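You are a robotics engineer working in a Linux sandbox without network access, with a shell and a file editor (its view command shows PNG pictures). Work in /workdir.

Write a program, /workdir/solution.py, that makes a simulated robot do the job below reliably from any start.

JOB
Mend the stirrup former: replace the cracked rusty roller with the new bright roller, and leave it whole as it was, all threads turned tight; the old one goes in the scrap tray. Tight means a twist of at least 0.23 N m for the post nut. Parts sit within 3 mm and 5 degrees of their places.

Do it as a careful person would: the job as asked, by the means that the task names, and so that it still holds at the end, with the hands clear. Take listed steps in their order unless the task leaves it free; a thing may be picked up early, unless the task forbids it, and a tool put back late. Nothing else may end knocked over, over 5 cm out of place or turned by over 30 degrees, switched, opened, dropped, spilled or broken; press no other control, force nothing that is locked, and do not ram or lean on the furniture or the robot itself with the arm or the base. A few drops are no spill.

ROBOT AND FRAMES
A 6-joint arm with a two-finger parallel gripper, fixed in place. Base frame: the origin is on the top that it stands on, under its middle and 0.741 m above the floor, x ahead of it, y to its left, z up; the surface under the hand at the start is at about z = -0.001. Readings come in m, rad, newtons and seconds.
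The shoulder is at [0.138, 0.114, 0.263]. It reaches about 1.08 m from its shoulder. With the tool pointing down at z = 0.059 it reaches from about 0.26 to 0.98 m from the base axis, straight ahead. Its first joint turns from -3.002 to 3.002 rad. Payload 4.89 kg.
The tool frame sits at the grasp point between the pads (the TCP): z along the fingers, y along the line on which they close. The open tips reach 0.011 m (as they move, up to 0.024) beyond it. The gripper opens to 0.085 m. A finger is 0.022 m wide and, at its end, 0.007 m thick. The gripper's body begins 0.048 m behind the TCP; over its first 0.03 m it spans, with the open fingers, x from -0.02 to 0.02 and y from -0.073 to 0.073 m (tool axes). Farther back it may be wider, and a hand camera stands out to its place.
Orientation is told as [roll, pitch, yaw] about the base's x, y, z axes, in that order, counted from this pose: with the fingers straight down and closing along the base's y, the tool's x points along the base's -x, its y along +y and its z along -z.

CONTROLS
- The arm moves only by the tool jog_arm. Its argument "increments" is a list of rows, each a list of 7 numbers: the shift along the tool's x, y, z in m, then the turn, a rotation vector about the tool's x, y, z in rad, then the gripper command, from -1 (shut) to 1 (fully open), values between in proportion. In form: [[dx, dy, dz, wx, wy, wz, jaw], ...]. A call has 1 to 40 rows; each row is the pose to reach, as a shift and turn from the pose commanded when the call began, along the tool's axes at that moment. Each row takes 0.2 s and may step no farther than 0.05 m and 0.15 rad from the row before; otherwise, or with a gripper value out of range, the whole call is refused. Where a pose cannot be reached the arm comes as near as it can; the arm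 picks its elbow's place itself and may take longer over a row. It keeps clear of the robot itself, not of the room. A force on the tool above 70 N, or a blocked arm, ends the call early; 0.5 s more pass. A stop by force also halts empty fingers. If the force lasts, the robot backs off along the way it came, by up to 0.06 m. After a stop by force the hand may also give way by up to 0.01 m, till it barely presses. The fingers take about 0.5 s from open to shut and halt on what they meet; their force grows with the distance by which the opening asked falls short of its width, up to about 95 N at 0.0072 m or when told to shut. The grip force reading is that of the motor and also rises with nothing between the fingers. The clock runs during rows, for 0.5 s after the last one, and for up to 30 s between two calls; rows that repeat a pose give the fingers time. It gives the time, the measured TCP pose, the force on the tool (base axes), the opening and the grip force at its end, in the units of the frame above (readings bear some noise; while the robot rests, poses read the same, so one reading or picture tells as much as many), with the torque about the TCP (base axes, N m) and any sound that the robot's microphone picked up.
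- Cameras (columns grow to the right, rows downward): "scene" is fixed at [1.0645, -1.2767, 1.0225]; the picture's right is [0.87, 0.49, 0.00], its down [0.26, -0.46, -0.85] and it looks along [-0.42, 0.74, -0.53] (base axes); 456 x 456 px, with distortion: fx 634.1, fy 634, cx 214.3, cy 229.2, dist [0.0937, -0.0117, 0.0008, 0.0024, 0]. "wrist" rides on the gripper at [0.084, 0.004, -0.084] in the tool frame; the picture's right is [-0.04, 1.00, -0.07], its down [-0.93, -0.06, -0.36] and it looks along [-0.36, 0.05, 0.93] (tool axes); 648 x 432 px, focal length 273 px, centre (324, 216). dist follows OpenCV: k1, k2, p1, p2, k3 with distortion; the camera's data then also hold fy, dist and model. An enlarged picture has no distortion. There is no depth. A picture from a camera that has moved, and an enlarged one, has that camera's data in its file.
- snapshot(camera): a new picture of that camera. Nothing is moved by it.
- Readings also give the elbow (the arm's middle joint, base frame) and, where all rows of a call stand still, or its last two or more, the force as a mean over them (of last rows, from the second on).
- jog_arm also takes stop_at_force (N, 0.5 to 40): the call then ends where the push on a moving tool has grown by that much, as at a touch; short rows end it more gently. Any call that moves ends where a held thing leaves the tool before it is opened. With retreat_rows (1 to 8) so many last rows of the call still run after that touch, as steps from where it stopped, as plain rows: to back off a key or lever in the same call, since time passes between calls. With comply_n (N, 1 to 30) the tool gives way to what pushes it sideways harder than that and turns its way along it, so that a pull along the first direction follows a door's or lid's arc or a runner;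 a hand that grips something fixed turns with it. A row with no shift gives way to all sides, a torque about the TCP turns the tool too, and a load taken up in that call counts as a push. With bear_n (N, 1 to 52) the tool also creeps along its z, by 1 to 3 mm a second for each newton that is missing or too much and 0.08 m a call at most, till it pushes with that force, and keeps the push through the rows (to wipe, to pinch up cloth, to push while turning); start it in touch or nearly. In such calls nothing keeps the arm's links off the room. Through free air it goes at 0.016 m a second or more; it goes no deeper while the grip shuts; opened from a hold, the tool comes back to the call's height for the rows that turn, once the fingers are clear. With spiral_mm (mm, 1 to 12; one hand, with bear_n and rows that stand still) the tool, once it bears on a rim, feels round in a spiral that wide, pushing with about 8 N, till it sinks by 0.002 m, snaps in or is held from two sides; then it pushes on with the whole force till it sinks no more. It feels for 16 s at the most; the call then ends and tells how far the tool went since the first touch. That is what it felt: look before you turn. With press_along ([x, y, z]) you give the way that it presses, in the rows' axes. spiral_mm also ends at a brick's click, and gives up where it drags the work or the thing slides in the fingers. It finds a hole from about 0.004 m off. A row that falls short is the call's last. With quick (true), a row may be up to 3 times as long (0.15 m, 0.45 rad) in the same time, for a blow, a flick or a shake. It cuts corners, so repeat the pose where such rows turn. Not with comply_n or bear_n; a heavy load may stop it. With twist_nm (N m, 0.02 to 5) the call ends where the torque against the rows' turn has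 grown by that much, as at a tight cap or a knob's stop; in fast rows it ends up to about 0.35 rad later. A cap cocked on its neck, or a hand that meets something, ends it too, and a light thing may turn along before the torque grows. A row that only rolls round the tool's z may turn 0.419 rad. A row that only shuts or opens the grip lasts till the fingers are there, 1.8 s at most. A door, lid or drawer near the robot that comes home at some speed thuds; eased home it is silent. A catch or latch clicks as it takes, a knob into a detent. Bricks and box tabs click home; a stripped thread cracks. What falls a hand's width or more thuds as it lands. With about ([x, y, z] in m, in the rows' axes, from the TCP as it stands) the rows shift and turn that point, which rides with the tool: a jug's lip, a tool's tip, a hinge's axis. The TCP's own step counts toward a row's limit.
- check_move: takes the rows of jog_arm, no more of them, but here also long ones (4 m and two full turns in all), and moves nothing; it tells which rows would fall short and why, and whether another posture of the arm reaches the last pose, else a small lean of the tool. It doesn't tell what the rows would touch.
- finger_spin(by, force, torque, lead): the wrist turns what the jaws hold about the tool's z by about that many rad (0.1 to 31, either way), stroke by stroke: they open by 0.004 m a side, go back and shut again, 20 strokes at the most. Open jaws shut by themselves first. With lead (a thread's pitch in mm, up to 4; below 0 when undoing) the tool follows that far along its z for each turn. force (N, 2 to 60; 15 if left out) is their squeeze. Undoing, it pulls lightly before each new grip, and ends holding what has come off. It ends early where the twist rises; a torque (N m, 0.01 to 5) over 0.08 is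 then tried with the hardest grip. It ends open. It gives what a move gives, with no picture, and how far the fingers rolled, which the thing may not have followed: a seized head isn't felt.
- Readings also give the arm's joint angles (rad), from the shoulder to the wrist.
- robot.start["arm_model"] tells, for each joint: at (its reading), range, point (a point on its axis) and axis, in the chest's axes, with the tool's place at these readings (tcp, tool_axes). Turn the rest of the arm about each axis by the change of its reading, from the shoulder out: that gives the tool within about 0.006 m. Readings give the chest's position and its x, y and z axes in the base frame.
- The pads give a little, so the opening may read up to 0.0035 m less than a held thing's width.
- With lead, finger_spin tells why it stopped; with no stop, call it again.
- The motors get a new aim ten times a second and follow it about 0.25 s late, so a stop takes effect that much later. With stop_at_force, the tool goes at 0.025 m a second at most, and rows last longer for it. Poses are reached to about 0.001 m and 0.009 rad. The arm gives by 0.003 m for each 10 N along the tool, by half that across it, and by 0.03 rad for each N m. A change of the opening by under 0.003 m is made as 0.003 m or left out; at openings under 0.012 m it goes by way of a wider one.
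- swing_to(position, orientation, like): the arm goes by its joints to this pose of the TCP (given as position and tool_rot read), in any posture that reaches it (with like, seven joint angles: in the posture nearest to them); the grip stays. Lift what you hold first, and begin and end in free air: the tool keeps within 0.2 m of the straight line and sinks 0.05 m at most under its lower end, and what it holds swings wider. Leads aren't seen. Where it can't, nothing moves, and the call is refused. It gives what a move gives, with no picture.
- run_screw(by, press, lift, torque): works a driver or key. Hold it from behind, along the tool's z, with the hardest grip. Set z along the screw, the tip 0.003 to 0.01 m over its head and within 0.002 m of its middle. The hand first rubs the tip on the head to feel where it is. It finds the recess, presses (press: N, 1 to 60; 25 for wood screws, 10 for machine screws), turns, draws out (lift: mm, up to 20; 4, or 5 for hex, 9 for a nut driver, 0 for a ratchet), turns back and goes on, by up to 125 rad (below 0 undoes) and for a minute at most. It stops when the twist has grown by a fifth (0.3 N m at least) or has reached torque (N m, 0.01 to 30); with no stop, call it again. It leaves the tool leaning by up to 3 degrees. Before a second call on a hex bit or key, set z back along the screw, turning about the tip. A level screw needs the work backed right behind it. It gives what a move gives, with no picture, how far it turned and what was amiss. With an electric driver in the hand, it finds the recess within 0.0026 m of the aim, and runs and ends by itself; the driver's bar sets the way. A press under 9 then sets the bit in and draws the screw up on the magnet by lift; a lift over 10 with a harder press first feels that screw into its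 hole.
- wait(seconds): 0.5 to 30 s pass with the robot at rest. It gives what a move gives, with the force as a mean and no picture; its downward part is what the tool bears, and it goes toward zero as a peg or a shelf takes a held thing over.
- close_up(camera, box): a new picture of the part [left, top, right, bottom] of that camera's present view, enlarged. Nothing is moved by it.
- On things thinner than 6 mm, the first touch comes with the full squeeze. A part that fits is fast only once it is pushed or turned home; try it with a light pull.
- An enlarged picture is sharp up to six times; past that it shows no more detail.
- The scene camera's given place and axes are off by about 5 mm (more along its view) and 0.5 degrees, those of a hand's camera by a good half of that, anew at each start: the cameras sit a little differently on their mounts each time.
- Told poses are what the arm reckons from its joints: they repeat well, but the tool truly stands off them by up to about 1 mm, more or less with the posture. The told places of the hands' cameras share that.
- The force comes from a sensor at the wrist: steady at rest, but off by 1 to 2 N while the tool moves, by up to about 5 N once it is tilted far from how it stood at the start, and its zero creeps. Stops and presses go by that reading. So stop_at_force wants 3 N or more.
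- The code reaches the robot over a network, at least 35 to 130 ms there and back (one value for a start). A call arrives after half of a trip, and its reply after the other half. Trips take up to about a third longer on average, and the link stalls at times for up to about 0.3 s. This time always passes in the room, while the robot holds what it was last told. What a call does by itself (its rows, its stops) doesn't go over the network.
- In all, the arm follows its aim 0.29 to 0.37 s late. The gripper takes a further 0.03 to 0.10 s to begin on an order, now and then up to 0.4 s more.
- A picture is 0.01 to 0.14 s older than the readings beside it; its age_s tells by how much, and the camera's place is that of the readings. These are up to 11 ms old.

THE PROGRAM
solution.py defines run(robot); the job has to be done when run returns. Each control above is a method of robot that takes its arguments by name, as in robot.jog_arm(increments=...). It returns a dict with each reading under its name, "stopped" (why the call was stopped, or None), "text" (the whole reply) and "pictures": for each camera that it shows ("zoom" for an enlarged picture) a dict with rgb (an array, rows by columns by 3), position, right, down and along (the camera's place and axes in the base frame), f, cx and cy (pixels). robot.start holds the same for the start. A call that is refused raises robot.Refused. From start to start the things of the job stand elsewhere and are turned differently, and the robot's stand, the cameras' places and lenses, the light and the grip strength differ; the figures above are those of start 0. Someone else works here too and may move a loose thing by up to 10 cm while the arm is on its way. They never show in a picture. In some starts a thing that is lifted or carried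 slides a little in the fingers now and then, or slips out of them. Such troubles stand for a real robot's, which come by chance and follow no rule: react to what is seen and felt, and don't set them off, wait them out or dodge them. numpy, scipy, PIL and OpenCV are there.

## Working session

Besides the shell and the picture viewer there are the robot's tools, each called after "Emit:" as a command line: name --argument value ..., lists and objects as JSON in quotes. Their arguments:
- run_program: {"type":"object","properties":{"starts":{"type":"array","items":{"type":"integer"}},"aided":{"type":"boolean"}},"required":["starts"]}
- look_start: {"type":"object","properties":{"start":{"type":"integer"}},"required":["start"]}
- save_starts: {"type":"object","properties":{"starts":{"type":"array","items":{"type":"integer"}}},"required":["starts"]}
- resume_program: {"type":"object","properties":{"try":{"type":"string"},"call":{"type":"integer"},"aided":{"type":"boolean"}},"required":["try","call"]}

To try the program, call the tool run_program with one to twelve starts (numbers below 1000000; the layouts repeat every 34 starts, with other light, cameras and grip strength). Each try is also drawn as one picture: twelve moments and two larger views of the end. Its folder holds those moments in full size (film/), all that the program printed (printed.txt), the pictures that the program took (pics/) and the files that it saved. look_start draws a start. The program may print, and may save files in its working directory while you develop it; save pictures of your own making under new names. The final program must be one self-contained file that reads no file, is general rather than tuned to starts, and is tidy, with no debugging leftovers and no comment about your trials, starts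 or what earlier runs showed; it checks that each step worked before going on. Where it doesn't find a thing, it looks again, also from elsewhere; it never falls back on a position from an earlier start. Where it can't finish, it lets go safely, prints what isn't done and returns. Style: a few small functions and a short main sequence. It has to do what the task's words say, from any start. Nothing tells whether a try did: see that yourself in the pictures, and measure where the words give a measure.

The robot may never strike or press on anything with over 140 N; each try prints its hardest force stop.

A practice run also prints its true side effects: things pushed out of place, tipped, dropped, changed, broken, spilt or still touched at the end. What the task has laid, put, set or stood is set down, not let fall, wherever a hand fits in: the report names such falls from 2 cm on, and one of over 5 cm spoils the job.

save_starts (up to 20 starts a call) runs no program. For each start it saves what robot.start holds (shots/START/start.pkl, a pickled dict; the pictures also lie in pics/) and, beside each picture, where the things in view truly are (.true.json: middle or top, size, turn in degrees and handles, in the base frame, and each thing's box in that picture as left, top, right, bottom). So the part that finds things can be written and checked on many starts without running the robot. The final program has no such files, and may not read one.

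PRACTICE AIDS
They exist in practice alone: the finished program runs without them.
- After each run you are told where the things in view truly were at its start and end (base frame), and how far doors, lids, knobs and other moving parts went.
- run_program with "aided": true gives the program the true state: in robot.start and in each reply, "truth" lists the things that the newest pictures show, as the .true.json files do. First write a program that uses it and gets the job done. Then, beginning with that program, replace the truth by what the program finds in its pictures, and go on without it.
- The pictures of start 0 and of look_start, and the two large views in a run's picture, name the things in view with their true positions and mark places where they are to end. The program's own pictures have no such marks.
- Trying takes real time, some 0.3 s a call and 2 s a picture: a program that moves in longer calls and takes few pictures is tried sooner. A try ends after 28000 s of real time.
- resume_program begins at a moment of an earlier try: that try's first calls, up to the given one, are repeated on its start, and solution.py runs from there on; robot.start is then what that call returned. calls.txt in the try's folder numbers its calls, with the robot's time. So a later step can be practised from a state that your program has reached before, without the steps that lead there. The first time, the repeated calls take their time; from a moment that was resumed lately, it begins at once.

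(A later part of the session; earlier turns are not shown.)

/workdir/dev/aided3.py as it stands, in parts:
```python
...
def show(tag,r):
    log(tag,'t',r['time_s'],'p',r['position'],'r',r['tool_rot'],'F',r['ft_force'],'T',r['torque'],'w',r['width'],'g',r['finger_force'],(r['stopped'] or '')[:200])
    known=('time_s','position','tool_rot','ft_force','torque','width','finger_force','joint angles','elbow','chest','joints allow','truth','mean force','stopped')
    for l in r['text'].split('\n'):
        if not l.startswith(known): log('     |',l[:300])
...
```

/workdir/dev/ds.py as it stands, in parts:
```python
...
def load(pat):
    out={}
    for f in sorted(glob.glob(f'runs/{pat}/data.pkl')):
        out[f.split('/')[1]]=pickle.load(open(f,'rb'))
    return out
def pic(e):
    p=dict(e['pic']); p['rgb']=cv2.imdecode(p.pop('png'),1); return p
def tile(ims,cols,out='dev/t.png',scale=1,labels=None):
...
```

Emit:
run_program --starts '[0]' --aided true

```text
start 0: the program ran to its end; ended at 1170 s after 556 calls; force stops 0; side effects: none; picture: runs/020_start0/film.png
truly, at the start (base frame, m): bright roller middle [0.32, -0.12, 0.015], turned -118.0 degrees; brass collar middle [0.345, 0.083, 0.059], turned -40.0 degrees; post nut middle [0.345, 0.083, 0.069], turned -40.0 degrees; cracked rusty roller middle [0.345, 0.083, 0.036], turned -40.0 degrees; mend tray top [0.542, -0.163, 0.003], turned -45.0 degrees; scrap tray middle [0.542, -0.163, 0.016], turned -45.0 degrees; combination spanner middle [0.622, -0.035, 0.018], turned -49.0 degrees; leaflet middle [0.678, 0.123, 0.132], turned -42.0 degrees
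truly, at the end (base frame, m): bright roller middle [0.345, 0.083, 0.036], turned -78.0 degrees; brass collar middle [0.346, 0.083, 0.059], turned -39.0 degrees; post nut middle [0.345, 0.083, 0.069], turned -71.0 degrees; cracked rusty roller middle [0.542, -0.162, 0.019], turned -40.0 degrees; mend tray top [0.542, -0.163, 0.003], turned -45.0 degrees; stirrup former lever middle [0.29, 0.158, 0.018], turned to 0.0 degrees (shut 0.0, open 100.0); leaflet middle [0.678, 0.123, 0.132], turned -42.0 degrees; combination spanner middle [0.622, -0.035, 0.018], turned -49.0 degrees
truly, parts that move: stirrup former lever turns from 0 (shut) to 100 (open) degrees: 0 at the start, 0 to 0 on the way, 0 at the end
Setback: the collar was not gripped.
Setback: the nut was not found.
The former is mended.
```

```bash
cd /workdir && cut -c1-230 runs/020_start0/log.txt | grep -v "jog_arm\|close_up" | head -300
```

```text
> find_former
3 snapshot {'camera': 'scene'} None
  FORMER [0.69 0.26 0.69] [344.55  80.52   2.23]
> calibrate
> gauge_height [ 0.07  0.36 -0.93]
  CAL [ 2.17 -1.61  2.47 -0.43  0.7   0.73] err [-0.17 -0.04 -0.14] tilt 0.0 (true 0) post [344.83  82.96  -1.01]
> survey
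> search scrap tray
  GLIMPSE scrap tray half 0.1 [0.65 0.65 0.32] [] 2 err [  4.3    0.74 -13.27] tilt 0.0 (true 0) warm 0.04 0.2s
  GLIMPSE scrap tray half 0.025 [0.63 0.58 0.38] [] 1 err [-0.66 -0.19 -4.94] tilt 0.0 (true 0) warm 0.09 0.2s
  EXAMINE scrap tray high True score 0.59 err [-0.85 -0.08 -4.95] tilt 0.6 (true 0)
  GLIMPSE scrap tray half 0.025 [0.62 0.41 0.39] [] 1 err [-0.48  2.62 -6.94] tilt 0.0 (true 0) warm -0.05 0.2s
  EXAMINE scrap tray low True score 0.60 err [-0.    1.42 -1.18] tilt 0.3 (true 0)
> search bright roller
  GLIMPSE bright roller half 0.1 [0.23 0.21 0.21] [0.4  0.38 0.38] 5 err [141.1   -6.34  65.12] tilt 88.3 (true 0) warm 0.15 1.4s
  GLIMPSE bright roller half 0.025 [0.13 0.09 0.05] [0.35 0.25 0.09] 1 err [159.89 -29.54  68.66] tilt 73.0 (true 0) warm 0.15 0.4s
  EXAMINE bright roller high False score 0.16 err [160.75 -32.3   73.32] tilt 74.2 (true 0)
  GLIMPSE bright roller half 0.025 [0.13 0.12 0.1 ] [0.32 0.27 0.24] 1 err [226.53 -42.96  64.31] tilt 57.3 (true 0) warm -0.07 0.4s
  EXAMINE bright roller high False score 0.02 err [224.78 -41.06  59.95] tilt 57.0 (true 0)
  GLIMPSE bright roller half 0.1 [0.18 0.17 0.17] [0.38 0.35 0.32] 2 err [ 209.92 -117.76   32.78] tilt 69.7 (true 0) warm 0.00 1.4s
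  GLIMPSE bright roller half 0.025 [0.17 0.14 0.13] [0.33 0.29 0.26] 1 err [ 225.23 -109.95   33.57] tilt 87.0 (true 0) warm 0.02 0.4s
  EXAMINE bright roller high False score 0.27 err [ 224.88 -108.59   30.23] tilt 86.7 (true 0)
  GLIMPSE bright roller half 0.025 [0.07 0.06 0.05] [0.25 0.24 0.23] 0 none 0.4s
  EXAMINE bright roller high False score 0.23 err [ 184.19 -120.96   40.65] tilt 65.2 (true 0)
  GLIMPSE bright roller half 0.1 [0.28 0.28 0.26] [0.77 0.77 0.67] 0 none 1.3s
  GLIMPSE bright roller half 0.1 [0.64 0.64 0.64] [0.65 0.65 0.63] 1 err [-1.04  0.25 -3.09] tilt 0.0 (true 0) warm 0.07 1.3s
  GLIMPSE bright roller half 0.025 [0.63 0.25 0.16] [0.64 0.64 0.6 ] 1 err [-0.59 -1.07  1.59] tilt 0.0 (true 0) warm 0.07 0.4s
  EXAMINE bright roller high True score 0.56 err [-0.81  0.54 -0.92] tilt 1.8 (true 0)
  GLIMPSE bright roller half 0.025 [0.56 0.24 0.14] [0.57 0.57 0.55] 1 err [-0.83 -0.22 -0.09] tilt 0.0 (true 0) warm 0.03 0.4s
  EXAMINE bright roller low True score 0.48 err [-0.74  0.39 -0.47] tilt 0.2 (true 0)
> loosen_nut
  GLIMPSE nut half 0.025 [0.7  0.27 0.15] [0.7  0.47 0.42] 1 err [ 0.07 -1.16  1.15] tilt 0.0 (true 0) warm 0.00 0.3s
  EXAMINE nut low True score 0.63 err [ 0.01 -0.21 -0.12] tilt 0.3 (true 0)
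> twist_nut 0.5
> straddle nut
  TWIST (0.5, 2.0) True 0.0171
> stow_spanner
> park nut
  GLIMPSE nut half 0.025 [0.68 0.24 0.23] [0.68 0.44 0.39] 1 err [ 0.01 -0.98  1.25] tilt 0.0 (true 0) warm 0.00 0.3s
  EXAMINE nut low True score 0.66 err [-0.12 -0.   -0.19] tilt 0.4 (true 0)
> unscrew
> twist_nut 0.5
> straddle nut
  TWIST (0.5, 2.0) True 0.0168
98 finger_spin -31 25 0.4 -1.5 -> t 196.9 p [0.3449, 0.0829, 0.096] r [-0.01, -0.012, 2.379] F [0.2, -0.3, 0.2] T [0.04, 0.02, 0.01] w 0.0255 g 0.1 
     | fingers rolled: -16.232
     | strokes: 6
99 finger_spin -31 25 0.4 -1.5 -> t 258.6 p [0.3452, 0.083, 0.099] r [-0.002, -0.016, 2.391] F [0.1, -0.3, -0.6] T [0.06, 0.01, 0.01] w 0.0255 g 0.4 
     | fingers rolled: -12.566
     | strokes: 5
100 finger_spin -31 25 0.4 -1.5 -> t 304.8 p [0.3448, 0.0832, 0.106] r [-0.002, -0.016, 2.389] F [0.6, 0.0, -0.6] T [-0.01, 0.09, 0.01] w 0.0168 g 94.9 it has come off its thread and is still held
     | fingers rolled: -9.425
     | strokes: 4
> put [ 0.4 -0.1  0. ]
  GLIMPSE nut half 0.025 [0.53 0.53 0.26] [0.47 0.39 0.22] 1 err [-1.01 -0.05  0.93] tilt 0.0 (true 0) warm 0.04 0.3s
  EXAMINE nut low True score 0.52 err [-1.01  0.52  0.01] tilt 1.3 (true 0)
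> park collar
  GLIMPSE collar half 0.025 [0.62 0.18 0.14] [0.61 0.36 0.36] 1 err [ 0.02 -0.2   0.1 ] tilt 0.0 (true 0) warm 0.57 0.3s
  EXAMINE collar low True score 0.59 err [-0.01  0.1  -0.48] tilt 0.3 (true 0)
> straddle collar
> put [ 0.48 -0.03  0.  ]
  GLIMPSE collar half 0.025 [0.68 0.67 0.14] [0.67 0.26 0.14] 1 err [ 0.02 -0.04 -0.11] tilt 0.0 (true 0) warm 0.56 0.3s
  EXAMINE collar low True score 0.62 err [ 0.03  0.12 -0.16] tilt 0.3 (true 0)
> scrap
  GLIMPSE scrap tray half 0.025 [0.62 0.41 0.41] [] 1 err [-0.46  2.45 -6.75] tilt 0.0 (true 0) warm -0.05 0.2s
  EXAMINE scrap tray low True score 0.61 err [-0.11  1.4  -1.31] tilt 0.4 (true 0)
  GLIMPSE rusty roller half 0.025 [0.53 0.19 0.14] [0.52 0.52 0.37] 1 err [-0.02 -0.35  0.5 ] tilt 0.0 (true 0) warm 0.26 0.4s
  EXAMINE rusty roller low True score 0.50 err [-0.05 -0.05  0.2 ] tilt 0.1 (true 0)
> straddle rusty roller
> put [ 0.54 -0.16  0.02]
  GLIMPSE rusty roller half 0.025 [0.6  0.27 0.14] [0.6  0.59 0.43] 1 err [ 0.15 -0.78  0.79] tilt 0.0 (true 0) warm 0.29 0.4s
  EXAMINE rusty roller low True score 0.60 err [ 0.12 -0.33  0.09] tilt 0.3 (true 0)
  GLIMPSE scrap tray half 0.025 [0.6  0.41 0.39] [] 1 err [-0.59  2.72 -6.64] tilt 0.0 (true 0) warm -0.05 0.2s
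  EXAMINE scrap tray low True score 0.58 err [-0.17  1.24 -0.98] tilt 0.4 (true 0)
> fit_on bright roller
  GLIMPSE bright roller half 0.025 [0.57 0.24 0.15] [0.59 0.59 0.58] 1 err [-0.78 -0.45  0.37] tilt 0.0 (true 0) warm 0.03 0.4s
  EXAMINE bright roller low True score 0.47 err [-0.71  0.6  -0.84] tilt 0.6 (true 0)
> straddle bright roller
> put [0.34 0.08 0.04]
> check_hold
  HELD bright roller [ 0.42  0.   18.72] fit [ 0.49 -0.08 17.81] score 0.62 err [-0.14  0.44 -0.66] tilt 0.3 (true 0)
  GLIMPSE bright roller half 0.025 [0.62 0.21 0.14] [0.62 0.61 0.43] 1 err [-0.31 -1.23  1.56] tilt 0.0 (true 0) warm 0.01 0.4s
  EXAMINE bright roller low True score 0.55 err [-0.28 -0.72  0.76] tilt 0.4 (true 0)
> fit_on collar
  GLIMPSE collar half 0.025 [0.68 0.68 0.15] [0.67 0.25 0.17] 1 err [-0.11 -0.   -0.1 ] tilt 0.0 (true 0) warm 0.55 0.3s
  EXAMINE collar low True score 0.66 err [-0.15  0.33 -0.74] tilt 0.3 (true 0)
> straddle collar
PRINT Setback: the collar was not gripped.
> fit_on collar
  GLIMPSE collar half 0.025 [0.1  0.07 0.06] [0.21 0.19 0.11] 0 none 0.4s
  EXAMINE collar low False score 0.11 err [-38.3  -63.91   1.56] tilt 38.1 (true 0)
> search collar
  GLIMPSE collar half 0.1 [0.63 0.63 0.62] [0.63 0.63 0.63] 2 err [-1.12 -0.06 -0.66] tilt 0.0 (true 0) warm 0.55 1.2s
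  GLIMPSE collar half 0.025 [0.72 0.13 0.12] [0.72 0.72 0.71] 1 err [-1.03 -0.32 -0.05] tilt 0.0 (true 0) warm 0.55 0.3s
  EXAMINE collar high True score 0.67 err [-1.05 -0.07 -0.37] tilt 0.3 (true 0)
  GLIMPSE collar half 0.025 [0.68 0.67 0.13] [0.68 0.2  0.19] 1 err [-0.7   0.24 -0.32] tilt 0.0 (true 0) warm 0.56 0.4s
  EXAMINE collar low True score 0.60 err [-0.6   0.36 -0.07] tilt 0.5 (true 0)
> straddle collar
> put [0.34 0.08 0.06]
> check_hold
  HELD collar [ 0.34  0.   21.11] fit [-0.01 -0.   20.74] score 0.64 err [-0.37 -0.26 -0.38] tilt 0.1 (true 0)
  GLIMPSE collar half 0.025 [0.59 0.58 0.18] [0.59 0.37 0.27] 1 err [-0.62 -0.32  0.43] tilt 0.0 (true 0) warm 0.56 0.4s
  EXAMINE collar low True score 0.55 err [-0.57  0.24 -0.26] tilt 0.1 (true 0)
> screw_on
  GLIMPSE nut half 0.025 [0.54 0.26 0.25] [0.54 0.45 0.31] 1 err [-0.77 -0.56  1.33] tilt 0.0 (true 0) warm 0.05 0.3s
  EXAMINE nut low True score 0.47 err [-0.77  0.55 -0.5 ] tilt 1.9 (true 0)
> straddle nut
> put [0.34 0.08 0.08]
> check_hold
  HELD nut [ 0.29  0.   22.25] fit [-5.19 -0.47 28.84] score 0.48 err [-0.33 -0.07  0.67] tilt 5.9 (true 0)
254 finger_spin 12.566370614359172 25 0.4 1.5 -> t 565.4 p [0.345, 0.0832, 0.0984] r [0.002, -0.009, -2.621] F [0.8, -1.0, -0.7] T [0.13, 0.11, 0.01] w 0.0255 g 0.0 
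     | fingers rolled: 12.566
     | strokes: 5
  GLIMPSE nut half 0.025 [0.12 0.12 0.11] [0.21 0.15 0.14] 0 none 0.3s
  EXAMINE nut low False score 0.21 err [  63.76 -201.83  -72.06] tilt 70.3 (true 0)
> search nut
  GLIMPSE nut half 0.1 [0.37 0.37 0.37] [0.54 0.53 0.53] 3 err [  56.66 -128.71    9.07] tilt 84.1 (true 0) warm 0.20 2.2s
  GLIMPSE nut half 0.025 [0.23 0.15 0.14] [0.52 0.35 0.33] 2 err [  76.97 -127.99  -11.51] tilt 67.6 (true 0) warm 0.19 0.3s
  EXAMINE nut high False score 0.09 err [  74.89 -120.77  -26.6 ] tilt 66.9 (true 0)
  GLIMPSE nut half 0.025 [0.3  0.26 0.19] [0.55 0.54 0.54] 1 err [  74.89 -105.38  -50.01] tilt 68.6 (true 0) warm 0.23 0.3s
  EXAMINE nut high False score 0.13 err [  75.26 -105.54  -49.2 ] tilt 69.2 (true 0)
  GLIMPSE nut half 0.1 [0.17 0.12 0.12] [0.29 0.29 0.29] 0 none 2.2s
  GLIMPSE nut half 0.1 [0.37 0.37 0.36] [0.44 0.42 0.41] 2 err [ 207.73 -242.6  -123.05] tilt 0.0 (true 0) warm 0.26 2.2s
  GLIMPSE nut half 0.025 [0.23 0.17 0.15] [0.39 0.36 0.31] 1 err [ 186.91 -228.67 -153.  ] tilt 60.2 (true 0) warm 0.24 0.3s
  EXAMINE nut high False score 0.05 err [ 183.36 -225.23 -164.41] tilt 60.8 (true 0)
  GLIMPSE nut half 0.025 [0.21 0.17 0.15] [0.38 0.29 0.27] 1 err [ 250.18 -254.05   15.39] tilt 73.2 (true 0) warm 0.02 0.3s
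  EXAMINE nut high False score 0.35 err [ 245.87 -238.94  -13.04] tilt 72.6 (true 0)
  GLIMPSE nut half 0.1 [0.18 0.17 0.17] [0.48 0.48 0.48] 1 err [-200.9  -124.36  -15.81] tilt 77.7 (true 0) warm 0.09 2.2s
  GLIMPSE nut half 0.025 [0.12 0.12 0.11] [0.56 0.55 0.52] 1 err [-205.98 -122.    -44.97] tilt 78.4 (true 0) warm 0.06 0.3s
  EXAMINE nut high False score 0.04 err [-205.66 -121.5   -43.61] tilt 78.9 (true 0)
  GLIMPSE nut half 0.1 [0.71 0.7  0.7 ] [0.77 0.65 0.55] 2 err [-0.51 -2.45 10.01] tilt 0.0 (true 0) warm 0.06 2.3s
  GLIMPSE nut half 0.025 [0.69 0.69 0.17] [0.69 0.69 0.31] 1 err [ 0.79 -3.07  4.86] tilt 0.0 (true 0) warm 0.05 0.3s
  EXAMINE nut high True score 0.60 err [-0.14 -0.31 -0.35] tilt 1.0 (true 0)
  GLIMPSE nut half 0.025 [0.7  0.39 0.16] [0.53 0.51 0.35] 1 err [ 0.18 -1.74  1.82] tilt 0.0 (true 0) warm -0.01 0.3s
  EXAMINE nut low False score 0.26 err [ 0.02 -0.28 -0.4 ] tilt 0.3 (true 0)
  GLIMPSE nut half 0.025 [0.17 0.17 0.17] [0.53 0.5  0.34] 2 err [  74.75 -106.79  -47.08] tilt 69.0 (true 0) warm 0.21 0.3s
  EXAMINE nut high False score 0.15 err [  75.25 -105.31  -48.62] tilt 69.5 (true 0)
  GLIMPSE nut half 0.1 [0.35 0.31 0.2 ] [0.48 0.43 0.43] 4 err [ 166.2  -293.87  -67.41] tilt 78.3 (true 0) warm 0.20 2.2s
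  GLIMPSE nut half 0.025 [0.11 0.11 0.1 ] [0.37 0.35 0.34] 1 err [ 163.62 -284.84  -83.77] tilt 78.1 (true 0) warm 0.02 0.3s
  EXAMINE nut high False score 0.36 err [ 160.82 -276.76 -104.4 ] tilt 76.8 (true 0)
  GLIMPSE nut half 0.025 [0.17 0.15 0.14] [0.3  0.27 0.27] 1 err [ 241.93 -344.6     3.15] tilt 71.7 (true 0) warm -0.02 0.3s
  EXAMINE nut high False score 0.04 err [ 241.61 -344.91    3.03] tilt 72.0 (true 0)
  GLIMPSE nut half 0.1 [0.19 0.19 0.18] [0.43 0.42 0.42] 2 err [-144.97 -383.09  -62.09] tilt 85.1 (true 0) warm 0.11 2.2s
  GLIMPSE nut half 0.025 [0.13 0.12 0.11] [0.43 0.43 0.42] 1 err [-139.59 -394.67  -41.31] tilt 79.3 (true 0) warm 0.12 0.3s
  EXAMINE nut high True score 0.37 err [-144.67 -383.73  -67.26] tilt 78.8 (true 0)
  GLIMPSE nut half 0.025 [0.12 0.1  0.09] [0.43 0.42 0.4 ] 1 err [-145.66 -388.29  -55.87] tilt 73.9 (true 0) warm 0.11 0.3s
  EXAMINE nut low False score 0.31 err [-146.38 -374.49  -83.99] tilt 70.5 (true 0)
  GLIMPSE nut half 0.025 [0.22 0.17 0.16] [0.41 0.38 0.33] 1 err [-218.16 -281.55  -61.39] tilt 67.5 (true 0) warm 0.07 0.3s
  EXAMINE nut high False score 0.04 err [-216.54 -285.03  -52.57] tilt 67.0 (true 0)
  GLIMPSE nut half 0.1 [0.39 0.39 0.39] [0.45 0.45 0.45] 3 err [-83.64  29.54  -4.33] tilt 83.5 (true 0) warm 0.16 2.2s
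  GLIMPSE nut half 0.025 [0.16 0.14 0.11] [0.31 0.3  0.29] 1 err [-74.28  36.85  -8.69] tilt 78.7 (true 0) warm 0.13 0.3s
  EXAMINE nut high False score 0.19 err [-69.2   33.3    3.08] tilt 56.9 (true 0)
  GLIMPSE nut half 0.025 [0.13 0.12 0.11] [0.3  0.29 0.26] 1 err [-89.52  25.35  44.39] tilt 72.2 (true 0) warm 0.14 0.3s
  EXAMINE nut high False score 0.16 err [-97.1   40.52  27.16] tilt 79.7 (true 0)
  GLIMPSE nut half 0.1 [0.36 0.35 0.35] [0.56 0.56 0.56] 4 err [280.27  51.13 -46.08] tilt 68.3 (true 0) warm 0.15 2.3s
  GLIMPSE nut half 0.025 [0.16 0.15 0.14] [0.32 0.32 0.31] 1 err [299.39  73.09 -49.19] tilt 75.6 (true 0) warm 0.12 0.3s
  EXAMINE nut high False score 0.07 err [304.25  59.19 -25.5 ] tilt 79.5 (true 0)
  GLIMPSE nut half 0.025 [0.23 0.22 0.19] [0.41 0.33 0.29] 2 err [ 232.7  -127.62   35.17] tilt 70.2 (true 0) warm 0.16 0.3s
  EXAMINE nut high False score 0.13 err [ 228.71 -116.08    9.34] tilt 64.7 (true 0)
  GLIMPSE nut half 0.1 [0.43 0.43 0.43] [0.58 0.58 0.54] 2 err [115.47 114.83 -17.71] tilt 83.2 (true 0) warm 0.10 2.3s
  GLIMPSE nut half 0.025 [0.16 0.14 0.14] [0.54 0.42 0.36] 1 err [138.58 126.94  -4.86] tilt 74.9 (true 0) warm 0.13 0.3s
  EXAMINE nut high False score 0.09 err [137.93 135.83 -16.02] tilt 76.6 (true 0)
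  GLIMPSE nut half 0.025 [0.17 0.14 0.13] [0.45 0.45 0.32] 1 err [ 44.4   54.02 -63.94] tilt 78.8 (true 0) warm 0.27 0.3s
  EXAMINE nut high True score 0.42 err [ 42.65  57.42 -71.89] tilt 78.6 (true 0)
  GLIMPSE nut half 0.025 [0.15 0.14 0.11] [0.33 0.31 0.26] 1 err [ 28.78  47.05 -81.94] tilt 62.9 (true 0) warm -0.02 0.3s
  EXAMINE nut low False score 0.10 err [ 27.9   47.63 -89.14] tilt 72.0 (true 0)
  GLIMPSE nut half 0.1 [0.34 0.34 0.32] [0.56 0.56 0.55] 3 err [ 430.92 -158.31  -46.56] tilt 89.4 (true 0) warm 0.08 2.1s
  GLIMPSE nut half 0.025 [0.18 0.17 0.16] [0.54 0.54 0.51] 1 err [ 429.48 -149.44  -61.8 ] tilt 76.2 (true 0) warm 0.11 0.3s
  EXAMINE nut high False score 0.10 err [ 431.05 -152.99  -51.5 ] tilt 76.3 (true 0)
  GLIMPSE nut half 0.025 [0.24 0.21 0.15] [0.39 0.36 0.23] 1 err [ 291.18 -139.44  -82.96] tilt 86.7 (true 0) warm 0.13 0.3s
  EXAMINE nut high False score 0.26 err [ 286.84 -130.96 -106.46] tilt 81.3 (true 0)
  GLIMPSE nut half 0.1 [0.31 0.29 0.28] [0.57 0.57 0.56] 2 err [128.   117.55 -25.09] tilt 82.7 (true 0) warm 0.10 2.1s
  GLIMPSE nut half 0.025 [0.2  0.2  0.17] [0.59 0.47 0.43] 2 err [119.31 123.61 -70.  ] tilt 75.5 (true 0) warm 0.11 0.3s
  EXAMINE nut high False score 0.16 err [115.57 128.58 -87.79] tilt 75.6 (true 0)
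  GLIMPSE nut half 0.025 [0.12 0.12 0.1 ] [0.34 0.3  0.29] 1 err [192.41 178.69 -93.24] tilt 77.4 (true 0) warm 0.12 0.3s
  EXAMINE nut high False score 0.12 err [194.04 174.28 -85.5 ] tilt 80.1 (true 0)
  GLIMPSE nut half 0.1 [0.37 0.37 0.37] [0.41 0.39 0.38] 2 err [-92.93  51.52 -24.01] tilt 76.7 (true 0) warm 0.18 2.2s
  GLIMPSE nut half 0.025 [0.15 0.13 0.12] [0.45 0.43 0.43] 1 err [-71.16  35.   -30.04] tilt 72.0 (true 0) warm 0.15 0.3s
  EXAMINE nut high False score 0.22 err [-72.46  39.15 -43.1 ] tilt 77.4 (true 0)
  GLIMPSE nut half 0.025 [0.17 0.14 0.11] [0.24 0.22 0.22] 0 none 0.3s
  EXAMINE nut high False score 0.22 err [-76.34 131.82 -34.18] tilt 82.8 (true 0)
  GLIMPSE nut half 0.1 [0.43 0.43 0.42] [0.44 0.44 0.43] 2 err [410.26 -40.55 -88.03] tilt 0.0 (true 0) warm 0.10 2.0s
  GLIMPSE nut half 0.025 [0.26 0.25 0.24] [0.33 0.33 0.3 ] 1 err [414.72 -52.05 -75.27] tilt 45.4 (true 0) warm 0.07 0.3s
  EXAMINE nut high False score 0.07 err [416.44 -56.34 -62.5 ] tilt 47.1 (true 0)
  GLIMPSE nut half 0.025 [0.12 0.09 0.09] [0.5  0.32 0.3 ] 2 err [ 445.23 -132.19  -22.75] tilt 76.5 (true 0) warm 0.09 0.3s
  EXAMINE nut high False score 0.01 err [ 446.41 -135.24  -13.85] tilt 77.1 (true 0)
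     | out of reach, approached as far as the arm can: row 17 (row 17: the arm would meet the robot's body; short by 0.014 m and 0.0 rad)
  GLIMPSE nut half 0.1 [0.18 0.17 0.17] [0.3  0.28 0.28] 1 err [-199.95   87.09  -63.52] tilt 84.1 (true 0) warm 0.12 2.2s
  GLIMPSE nut half 0.025 [0.13 0.12 0.1 ] [0.33 0.32 0.31] 1 err [-218.98   77.75  -76.99] tilt 89.1 (true 0) warm 0.09 0.3s
     | out of reach, approached as far as the arm can: row 5 (row 5: the arm would meet the robot's body; short by 0.005 m and 0.0 rad)
     | out of reach, approached as far as the arm can: row 1 (row 1: the arm would meet the robot's body; short by 0.022 m and 0.0 rad)
  EXAMINE nut high False score 0.07 err [-217.41   76.14  -73.83] tilt 88.9 (true 0)
PRINT Setback: the nut was not found.
> screw_on
  GLIMPSE nut half 0.025 [0.12 0.1  0.1 ] [0.19 0.15 0.14] 0 none 0.3s
  EXAMINE nut low False score 0.19 err [  23.58 -175.99  -76.62] tilt 71.4 (true 0)
> search nut
  GLIMPSE nut half 0.1 [0.38 0.38 0.35] [0.54 0.54 0.53] 2 err [ 147.44 -272.09  -73.02] tilt 75.1 (true 0) warm 0.21 2.3s
  GLIMPSE nut half 0.025 [0.11 0.1  0.1 ] [0.35 0.34 0.33] 1 err [ 159.63 -279.31  -90.9 ] tilt 79.3 (true 0) warm 0.04 0.3s
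  EXAMINE nut high False score 0.32 err [ 160.28 -277.83  -99.37] tilt 77.5 (true 0)
  GLIMPSE nut half 0.025 [0.21 0.18 0.16] [0.58 0.55 0.54] 1 err [  73.17 -106.69  -51.39] tilt 68.5 (true 0) warm 0.22 0.3s
  EXAMINE nut high False score 0.14 err [  72.91 -107.75  -50.23] tilt 68.9 (true 0)
  GLIMPSE nut half 0.1 [0.16 0.13 0.12] [0.29 0.28 0.28] 0 none 2.2s
  GLIMPSE nut half 0.1 [0.45 0.38 0.38] [0.48 0.41 0.41] 2 err [ 202.96 -242.23  -78.74] tilt 0.0 (true 0) warm 0.23 2.2s
  GLIMPSE nut half 0.025 [0.24 0.23 0.19] [0.34 0.32 0.29] 2 err [ 186.72 -226.89  -94.25] tilt 73.2 (true 0) warm 0.22 0.3s
  EXAMINE nut high False score 0.23 err [ 188.51 -227.24  -93.7 ] tilt 84.3 (true 0)
  GLIMPSE nut half 0.025 [0.17 0.14 0.13] [0.39 0.38 0.22] 1 err [ 246.25 -251.7    17.84] tilt 73.9 (true 0) warm 0.02 0.3s
  EXAMINE nut high False score 0.33 err [ 244.82 -247.52    9.68] tilt 78.1 (true 0)
  GLIMPSE nut half 0.1 [0.18 0.18 0.17] [0.49 0.49 0.49] 1 err [-200.77 -121.43  -16.26] tilt 77.9 (true 0) warm 0.09 2.3s
  GLIMPSE nut half 0.025 [0.14 0.13 0.1 ] [0.54 0.53 0.33] 2 err [-204.7  -101.45  -37.5 ] tilt 78.2 (true 0) warm 0.09 0.3s
  EXAMINE nut high False score 0.09 err [-205.35  -97.26  -40.51] tilt 78.1 (true 0)
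  GLIMPSE nut half 0.1 [0.71 0.68 0.64] [0.77 0.63 0.55] 1 err [ 0.24 -1.39  7.93] tilt 13.2 (true 0) warm 0.07 2.3s
  GLIMPSE nut half 0.025 [0.7  0.7  0.23] [0.7  0.53 0.3 ] 1 err [ 0.76 -3.1   5.28] tilt 0.0 (true 0) warm 0.05 0.3s
  EXAMINE nut high True score 0.61 err [-0.18 -0.48  0.22] tilt 1.3 (true 0)
  GLIMPSE nut half 0.025 [0.71 0.4  0.17] [0.71 0.5  0.36] 1 err [ 0.29 -1.64  2.23] tilt 0.0 (true 0) warm -0.01 0.3s
  EXAMINE nut low True score 0.53 err [ 0.16  0.01 -0.22] tilt 0.5 (true 0)
> unscrew
> twist_nut 0.5
> straddle nut
  TWIST (0.5, 2.0) True 0.0168
519 finger_spin -31 25 0.4 -1.5 -> t 948.9 p [0.345, 0.0831, 0.1055] r [-0.009, -0.01, 2.407] F [0.3, -0.9, -0.1] T [0.12, 0.04, 0.01] w 0.0168 g 95.0 it has come off its thread and is still held
     | fingers rolled: -13.963
     | strokes: 5
> put [0.34 0.08 0.08]
> check_hold
  HELD nut [ 0.22  0.   23.01] fit [-4.61 -0.41 28.48] score 0.48 err [-0.02  0.16 -0.09] tilt 5.5 (true 1)
527 finger_spin 12.566370614359172 25 0.4 1.5 -> t 1001.9 p [0.3443, 0.0829, 0.0975] r [0.003, 0.019, -2.614] F [1.2, -1.0, -0.1] T [0.15, 0.16, 0.02] w 0.0255 g 0.1 
     | fingers rolled: 12.566
     | strokes: 5
  GLIMPSE nut half 0.025 [0.68 0.39 0.16] [0.5  0.45 0.33] 1 err [ 0.2  -2.02  2.75] tilt 0.0 (true 0) warm -0.01 0.3s
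  EXAMINE nut low True score 0.53 err [-0.05  0.32 -0.59] tilt 0.5 (true 0)
> twist_nut -0.5
> straddle nut
  TWIST (-0.5, 0.4) True 0.0168
540 finger_spin 31 25 0.4 0.05 -> t 1105.4 p [0.3449, 0.0828, 0.0902] r [0.0, 0.0, -1.115] F [0.8, -0.8, -0.4] T [0.11, 0.1, 0.01] w 0.0255 g 0.3 
     | fingers rolled: 13.683
     | strokes: 10
541 finger_spin 31 25 0.4 0.05 -> t 1152.1 p [0.3451, 0.0831, 0.0891] r [0.0, 0.0, 0.349] F [-0.1, -0.6, -0.6] T [0.08, -0.03, 0.01] w 0.0255 g 0.0 the twist at the wrist rose to the torque asked for
     | fingers rolled: 8.884
     | strokes: 6
  GLIMPSE nut half 0.025 [0.66 0.26 0.16] [0.66 0.47 0.31] 1 err [-0.08 -1.14  1.17] tilt 0.0 (true 0) warm 0.00 0.3s
  EXAMINE nut low True score 0.38 err [-0.1  -0.02  0.18] tilt 0.2 (true 0)
> twist_nut -0.5
> straddle nut
  TWIST (-0.5, 0.4) False 0.0168
PRINT The former is mended.
```

View /workdir/runs/020_start0/film.png

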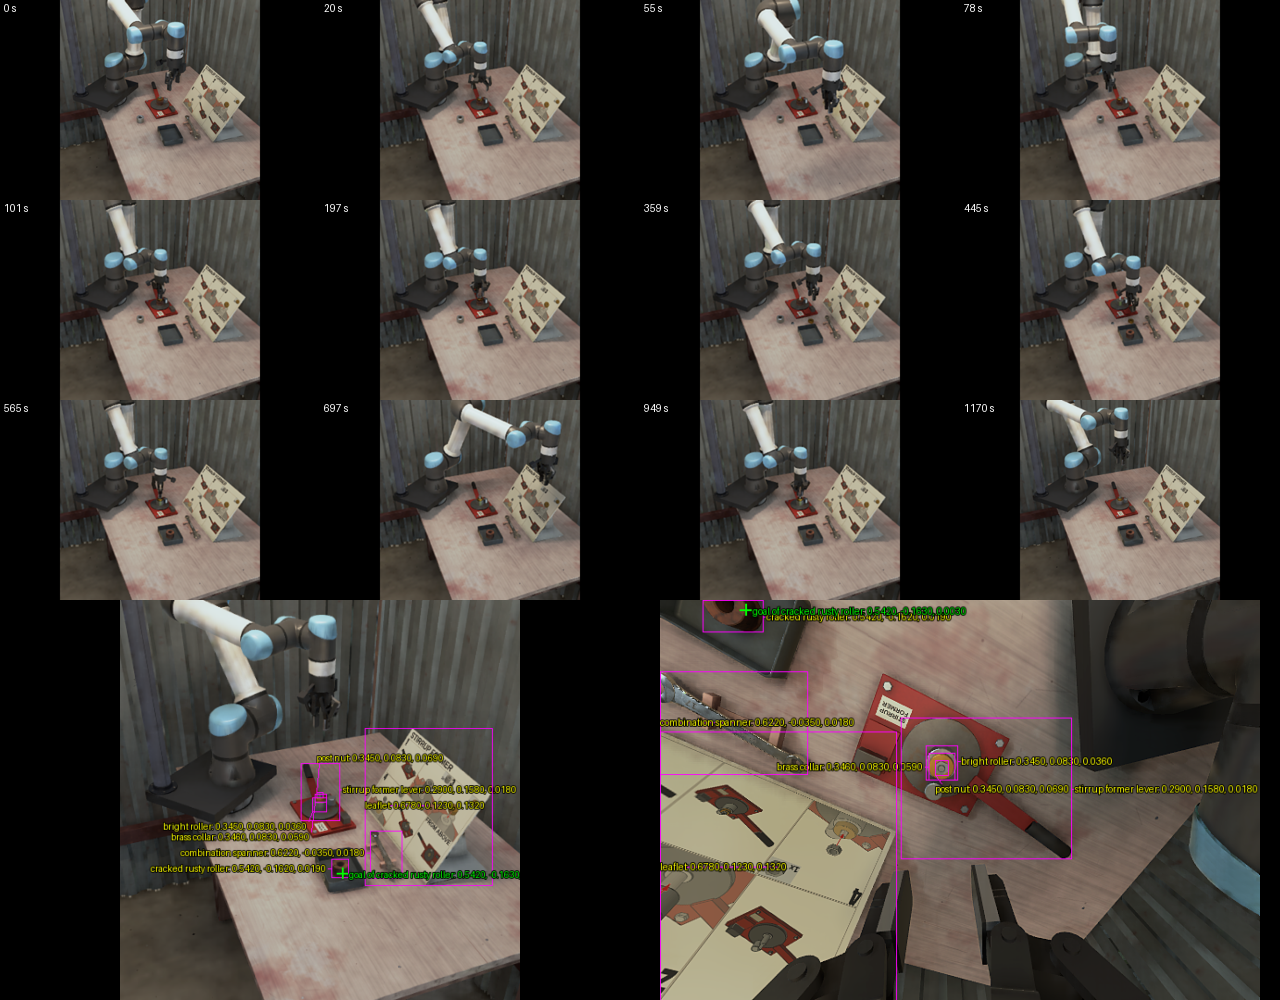

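```bash
cd /workdir && cat dev/ds.py dev/replay.py dev/t_sp.py; grep -n -B8 "EXAMINE nut low False score 0.26\|EXAMINE nut low True score 0.38" runs/020_start0/log.txt | cut -c1-250
```

```text
import pickle,glob,cv2,numpy as np
def load(pat):
    out={}
    for f in sorted(glob.glob(f'runs/{pat}/data.pkl')):
        out[f.split('/')[1]]=pickle.load(open(f,'rb'))
    return out
def pic(e):
    p=dict(e['pic']); p['rgb']=cv2.imdecode(p.pop('png'),1); return p
def tile(ims,cols,out='dev/t.png',scale=1,labels=None):
    h=max(i.shape[0] for i in ims); w=max(i.shape[1] for i in ims); T=[]
    for k,i in enumerate(ims):
        t=np.zeros((h,w,3),np.uint8); t[:i.shape[0],:i.shape[1]]=i[:,:,::-1] if i.ndim==3 else i[:,:,None]
        t=cv2.resize(t,None,fx=scale,fy=scale,interpolation=cv2.INTER_AREA)
        if labels: cv2.putText(t,str(labels[k]),(3,13),0,0.45,(0,255,255),1)
        T.append(t)
    while len(T)%cols: T.append(np.zeros_like(T[0]))
    cv2.imwrite(out,np.vstack([np.hstack(T[i:i+cols]) for i in range(0,len(T),cols)]))
"""Replay the glimpses of logged runs: python3 dev/replay.py PATTERN [thing]"""
import sys,time; sys.path.insert(0,'dev')
from ds import *
import main as M
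from main import *
np.set_printoptions(precision=2,suppress=True,linewidth=200)
NAMES = {'nut':'post nut','collar':'brass collar','rusty roller':'cracked rusty roller','bright roller':'bright roller','scrap tray':'scrap tray','spanner':'combination spanner'}
class R:
    start=pickle.load(open('shots/0/start.pkl','rb'))
job=Job(R); TH={t.name:t for t in vars(job).values() if isinstance(t,Thing)}
def true(e,name):
    t=e['truth'][NAMES[name]]
    return np.array(t['centre'])+(0.02*turn(np.radians(t['yaw']))[:,0] if name=='spanner' else 0),t
if __name__=='__main__':
  S=[]; f0=M.fit
  def f(*a):
    r=f0(*a); S.append(r); return r
  M.fit=f
  for k,E in load(sys.argv[1]).items():
    for e in E:
        if 'thing' not in e or (len(sys.argv)>2 and e['thing']!=sys.argv[2]): continue
        th=TH[e['thing']]; S.clear(); v=View(pic(e),e['mount']); r=th.glimpse(v,e['middles'],e['half']); c,t=true(e,th.name)
        S.sort(key=lambda r:-r[2])
        print(k,e['tag'].rjust(3),th.name.ljust(13),e['half'],'in' if np.abs(c-e['middles'][0])[:2].max()<e['half'] else '--',' | '.join('%.2f d%3.0f z%3.0f t%2.0f'%(s,flat_size(p-c)*1e3,(p-c)[2]*1e3,np.degrees(tilt(a))) for p,a,s in S[:3]))
import sys; sys.path.insert(0,'dev')
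from ds import *
import main as M
from main import *
CAL=pickle.load(open('dev/cal.pkl','rb'))
D=load('012_*')
def draw(v,edges,place,axes,im=None,col=(0,255,0)):
    im=v.rgb.copy() if im is None else im
    sh=edges[exposure(edges,(v.eye-place)@axes)>0]
    for u in v.project(place+sh[:,:3]@axes.T): cv2.circle(im,tuple(np.round(u*16).astype(int)),12,col,-1,cv2.LINE_AA,4)
    return im
if __name__=='__main__':
    ims=[]
    for k,E in list(D.items())[:6]:
        m=CAL[k][0]; e=[e for e in E if e['tag']=='spanner'][0]; v=View(pic(e),m)
        ims.append(v.rgb[100:340])
    tile(ims,2)
432-  EXAMINE nut high True score 0.60 err [-0.14 -0.31 -0.35] tilt 1.0 (true 0)
433-305 jog_arm 3 rows [-0.0014, -0.0903, -0.0, -0.0, -0.0012, 0.0022, -0.0706] -> t 627.5 p [0.417, 0.0233, 0.3095] r [0.0, -0.005, 0.876] F [0.8, -0.2, -0.3] T [0.01, 0.13, 0.01] w 0.0397 g 0.1 
434-306 jog_arm 3 rows [0.0002, 0.0001, 0.1181, 0.0, 0.0, 0.0, -0.0706] -> t 628.8 p [0.416, 0.0236, 0.1914] r [-0.002, -0.003, 0.876] F [1.1, -0.8, -0.3] T [0.13, 0.14, 0.02] w 0.0397 g 0.0 
435-307 close_up {'camera': 'wrist', 'box': [347, 165, 496, 264]} None
436-  GLIMPSE nut half 0.025 [0.7  0.39 0.16] [0.53 0.51 0.35] 1 err [ 0.18 -1.74  1.82] tilt 0.0 (true 0) warm -0.01 0.3s
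437-308 jog_arm 3 rows [0.001, 0.0915, -0.0, -0.0, 0.0014, -0.0014, -0.0706] -> t 630.4 p [0.3452, 0.0811, 0.1909] r [-0.005, -0.005, 0.876] F [1.0, -0.3, -0.2] T [0.04, 0.14, 0.01] w 0.0397 g 0.0 
438-309 jog_arm 2 rows [0.0, 0.0, 0.07, 0.0, 0.0, 0.0, -0.0706] -> t 631.4 p [0.345, 0.0813, 0.1208] r [-0.002, -0.004, 0.876] F [0.8, -1.1, -0.3] T [0.17, 0.1, 0.03] w 0.0397 g 0.1 
439-310 close_up {'camera': 'wrist', 'box': [238, 228, 377, 320]} None
440:  EXAMINE nut low False score 0.26 err [ 0.02 -0.28 -0.4 ] tilt 0.3 (true 0)
--
773-542 jog_arm 1 rows [0.0, 0.0, 0.0, 0.0, 0.0, 0.0, -0.0706] -> t 1153.2 p [0.3451, 0.0831, 0.0891] r [0.0, 0.0, 0.349] F [-0.1, -0.7, -0.6] T [0.11, -0.03, 0.02] w 0.0397 g 0.0 
774-543 jog_arm 4 rows [0.0, 0.0, -0.1019, 0.0, 0.0, 0.0, -0.0706] -> t 1154.6 p [0.3444, 0.0832, 0.1911] r [0.0, 0.0, 0.349] F [0.4, -0.7, -0.4] T [0.1, 0.04, 0.0] w 0.0397 g 0.0 
775-544 jog_arm 5 rows [-0.0468, -0.08, 0.0, 0.0, 0.0, -0.5308, -0.0706] -> t 1156.3 p [0.4167, 0.024, 0.1911] r [0.004, 0.002, 0.88] F [0.3, -0.5, -0.4] T [0.06, 0.03, 0.01] w 0.0397 g 0.1 
776-545 close_up {'camera': 'wrist', 'box': [345, 164, 491, 261]} None
777-  GLIMPSE nut half 0.025 [0.66 0.26 0.16] [0.66 0.47 0.31] 1 err [-0.08 -1.14  1.17] tilt 0.0 (true 0) warm 0.00 0.3s
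778-546 jog_arm 3 rows [0.0009, 0.092, 0.0, -0.0, -0.0004, 0.0, -0.0706] -> t 1157.9 p [0.3443, 0.0822, 0.1905] r [-0.002, 0.004, 0.878] F [0.5, -1.4, -0.4] T [0.22, 0.05, 0.02] w 0.0397 g 0.1 
779-547 jog_arm 2 rows [-0.0001, -0.0001, 0.0699, 0.0, 0.0, 0.0, -0.0706] -> t 1158.9 p [0.345, 0.0818, 0.1214] r [0.003, 0.003, 0.878] F [0.6, -0.6, -0.3] T [0.09, 0.06, 0.03] w 0.0397 g 0.0 
780-548 close_up {'camera': 'wrist', 'box': [242, 224, 373, 311]} None
781:  EXAMINE nut low True score 0.38 err [-0.1  -0.02  0.18] tilt 0.2 (true 0)
```

```bash
cd /workdir && cat > dev/show.py <<'EOF'
"""python3 dev/show.py RUN tag tag ... : tile logged pictures"""
import sys; sys.path.insert(0,'dev')
from ds import *
E=list(load(sys.argv[1]).values())[0]
tags=sys.argv[2:]
ims=[pic(e)['rgb'] for t in tags for e in E if e['tag']==t]
tile(ims,2 if len(ims)<=4 else 3,labels=tags,scale=1 if len(ims)<=4 else 0.7)
EOF
python3 dev/show.py 020_start0 307 310 545 548
```

```text
(no output)
```

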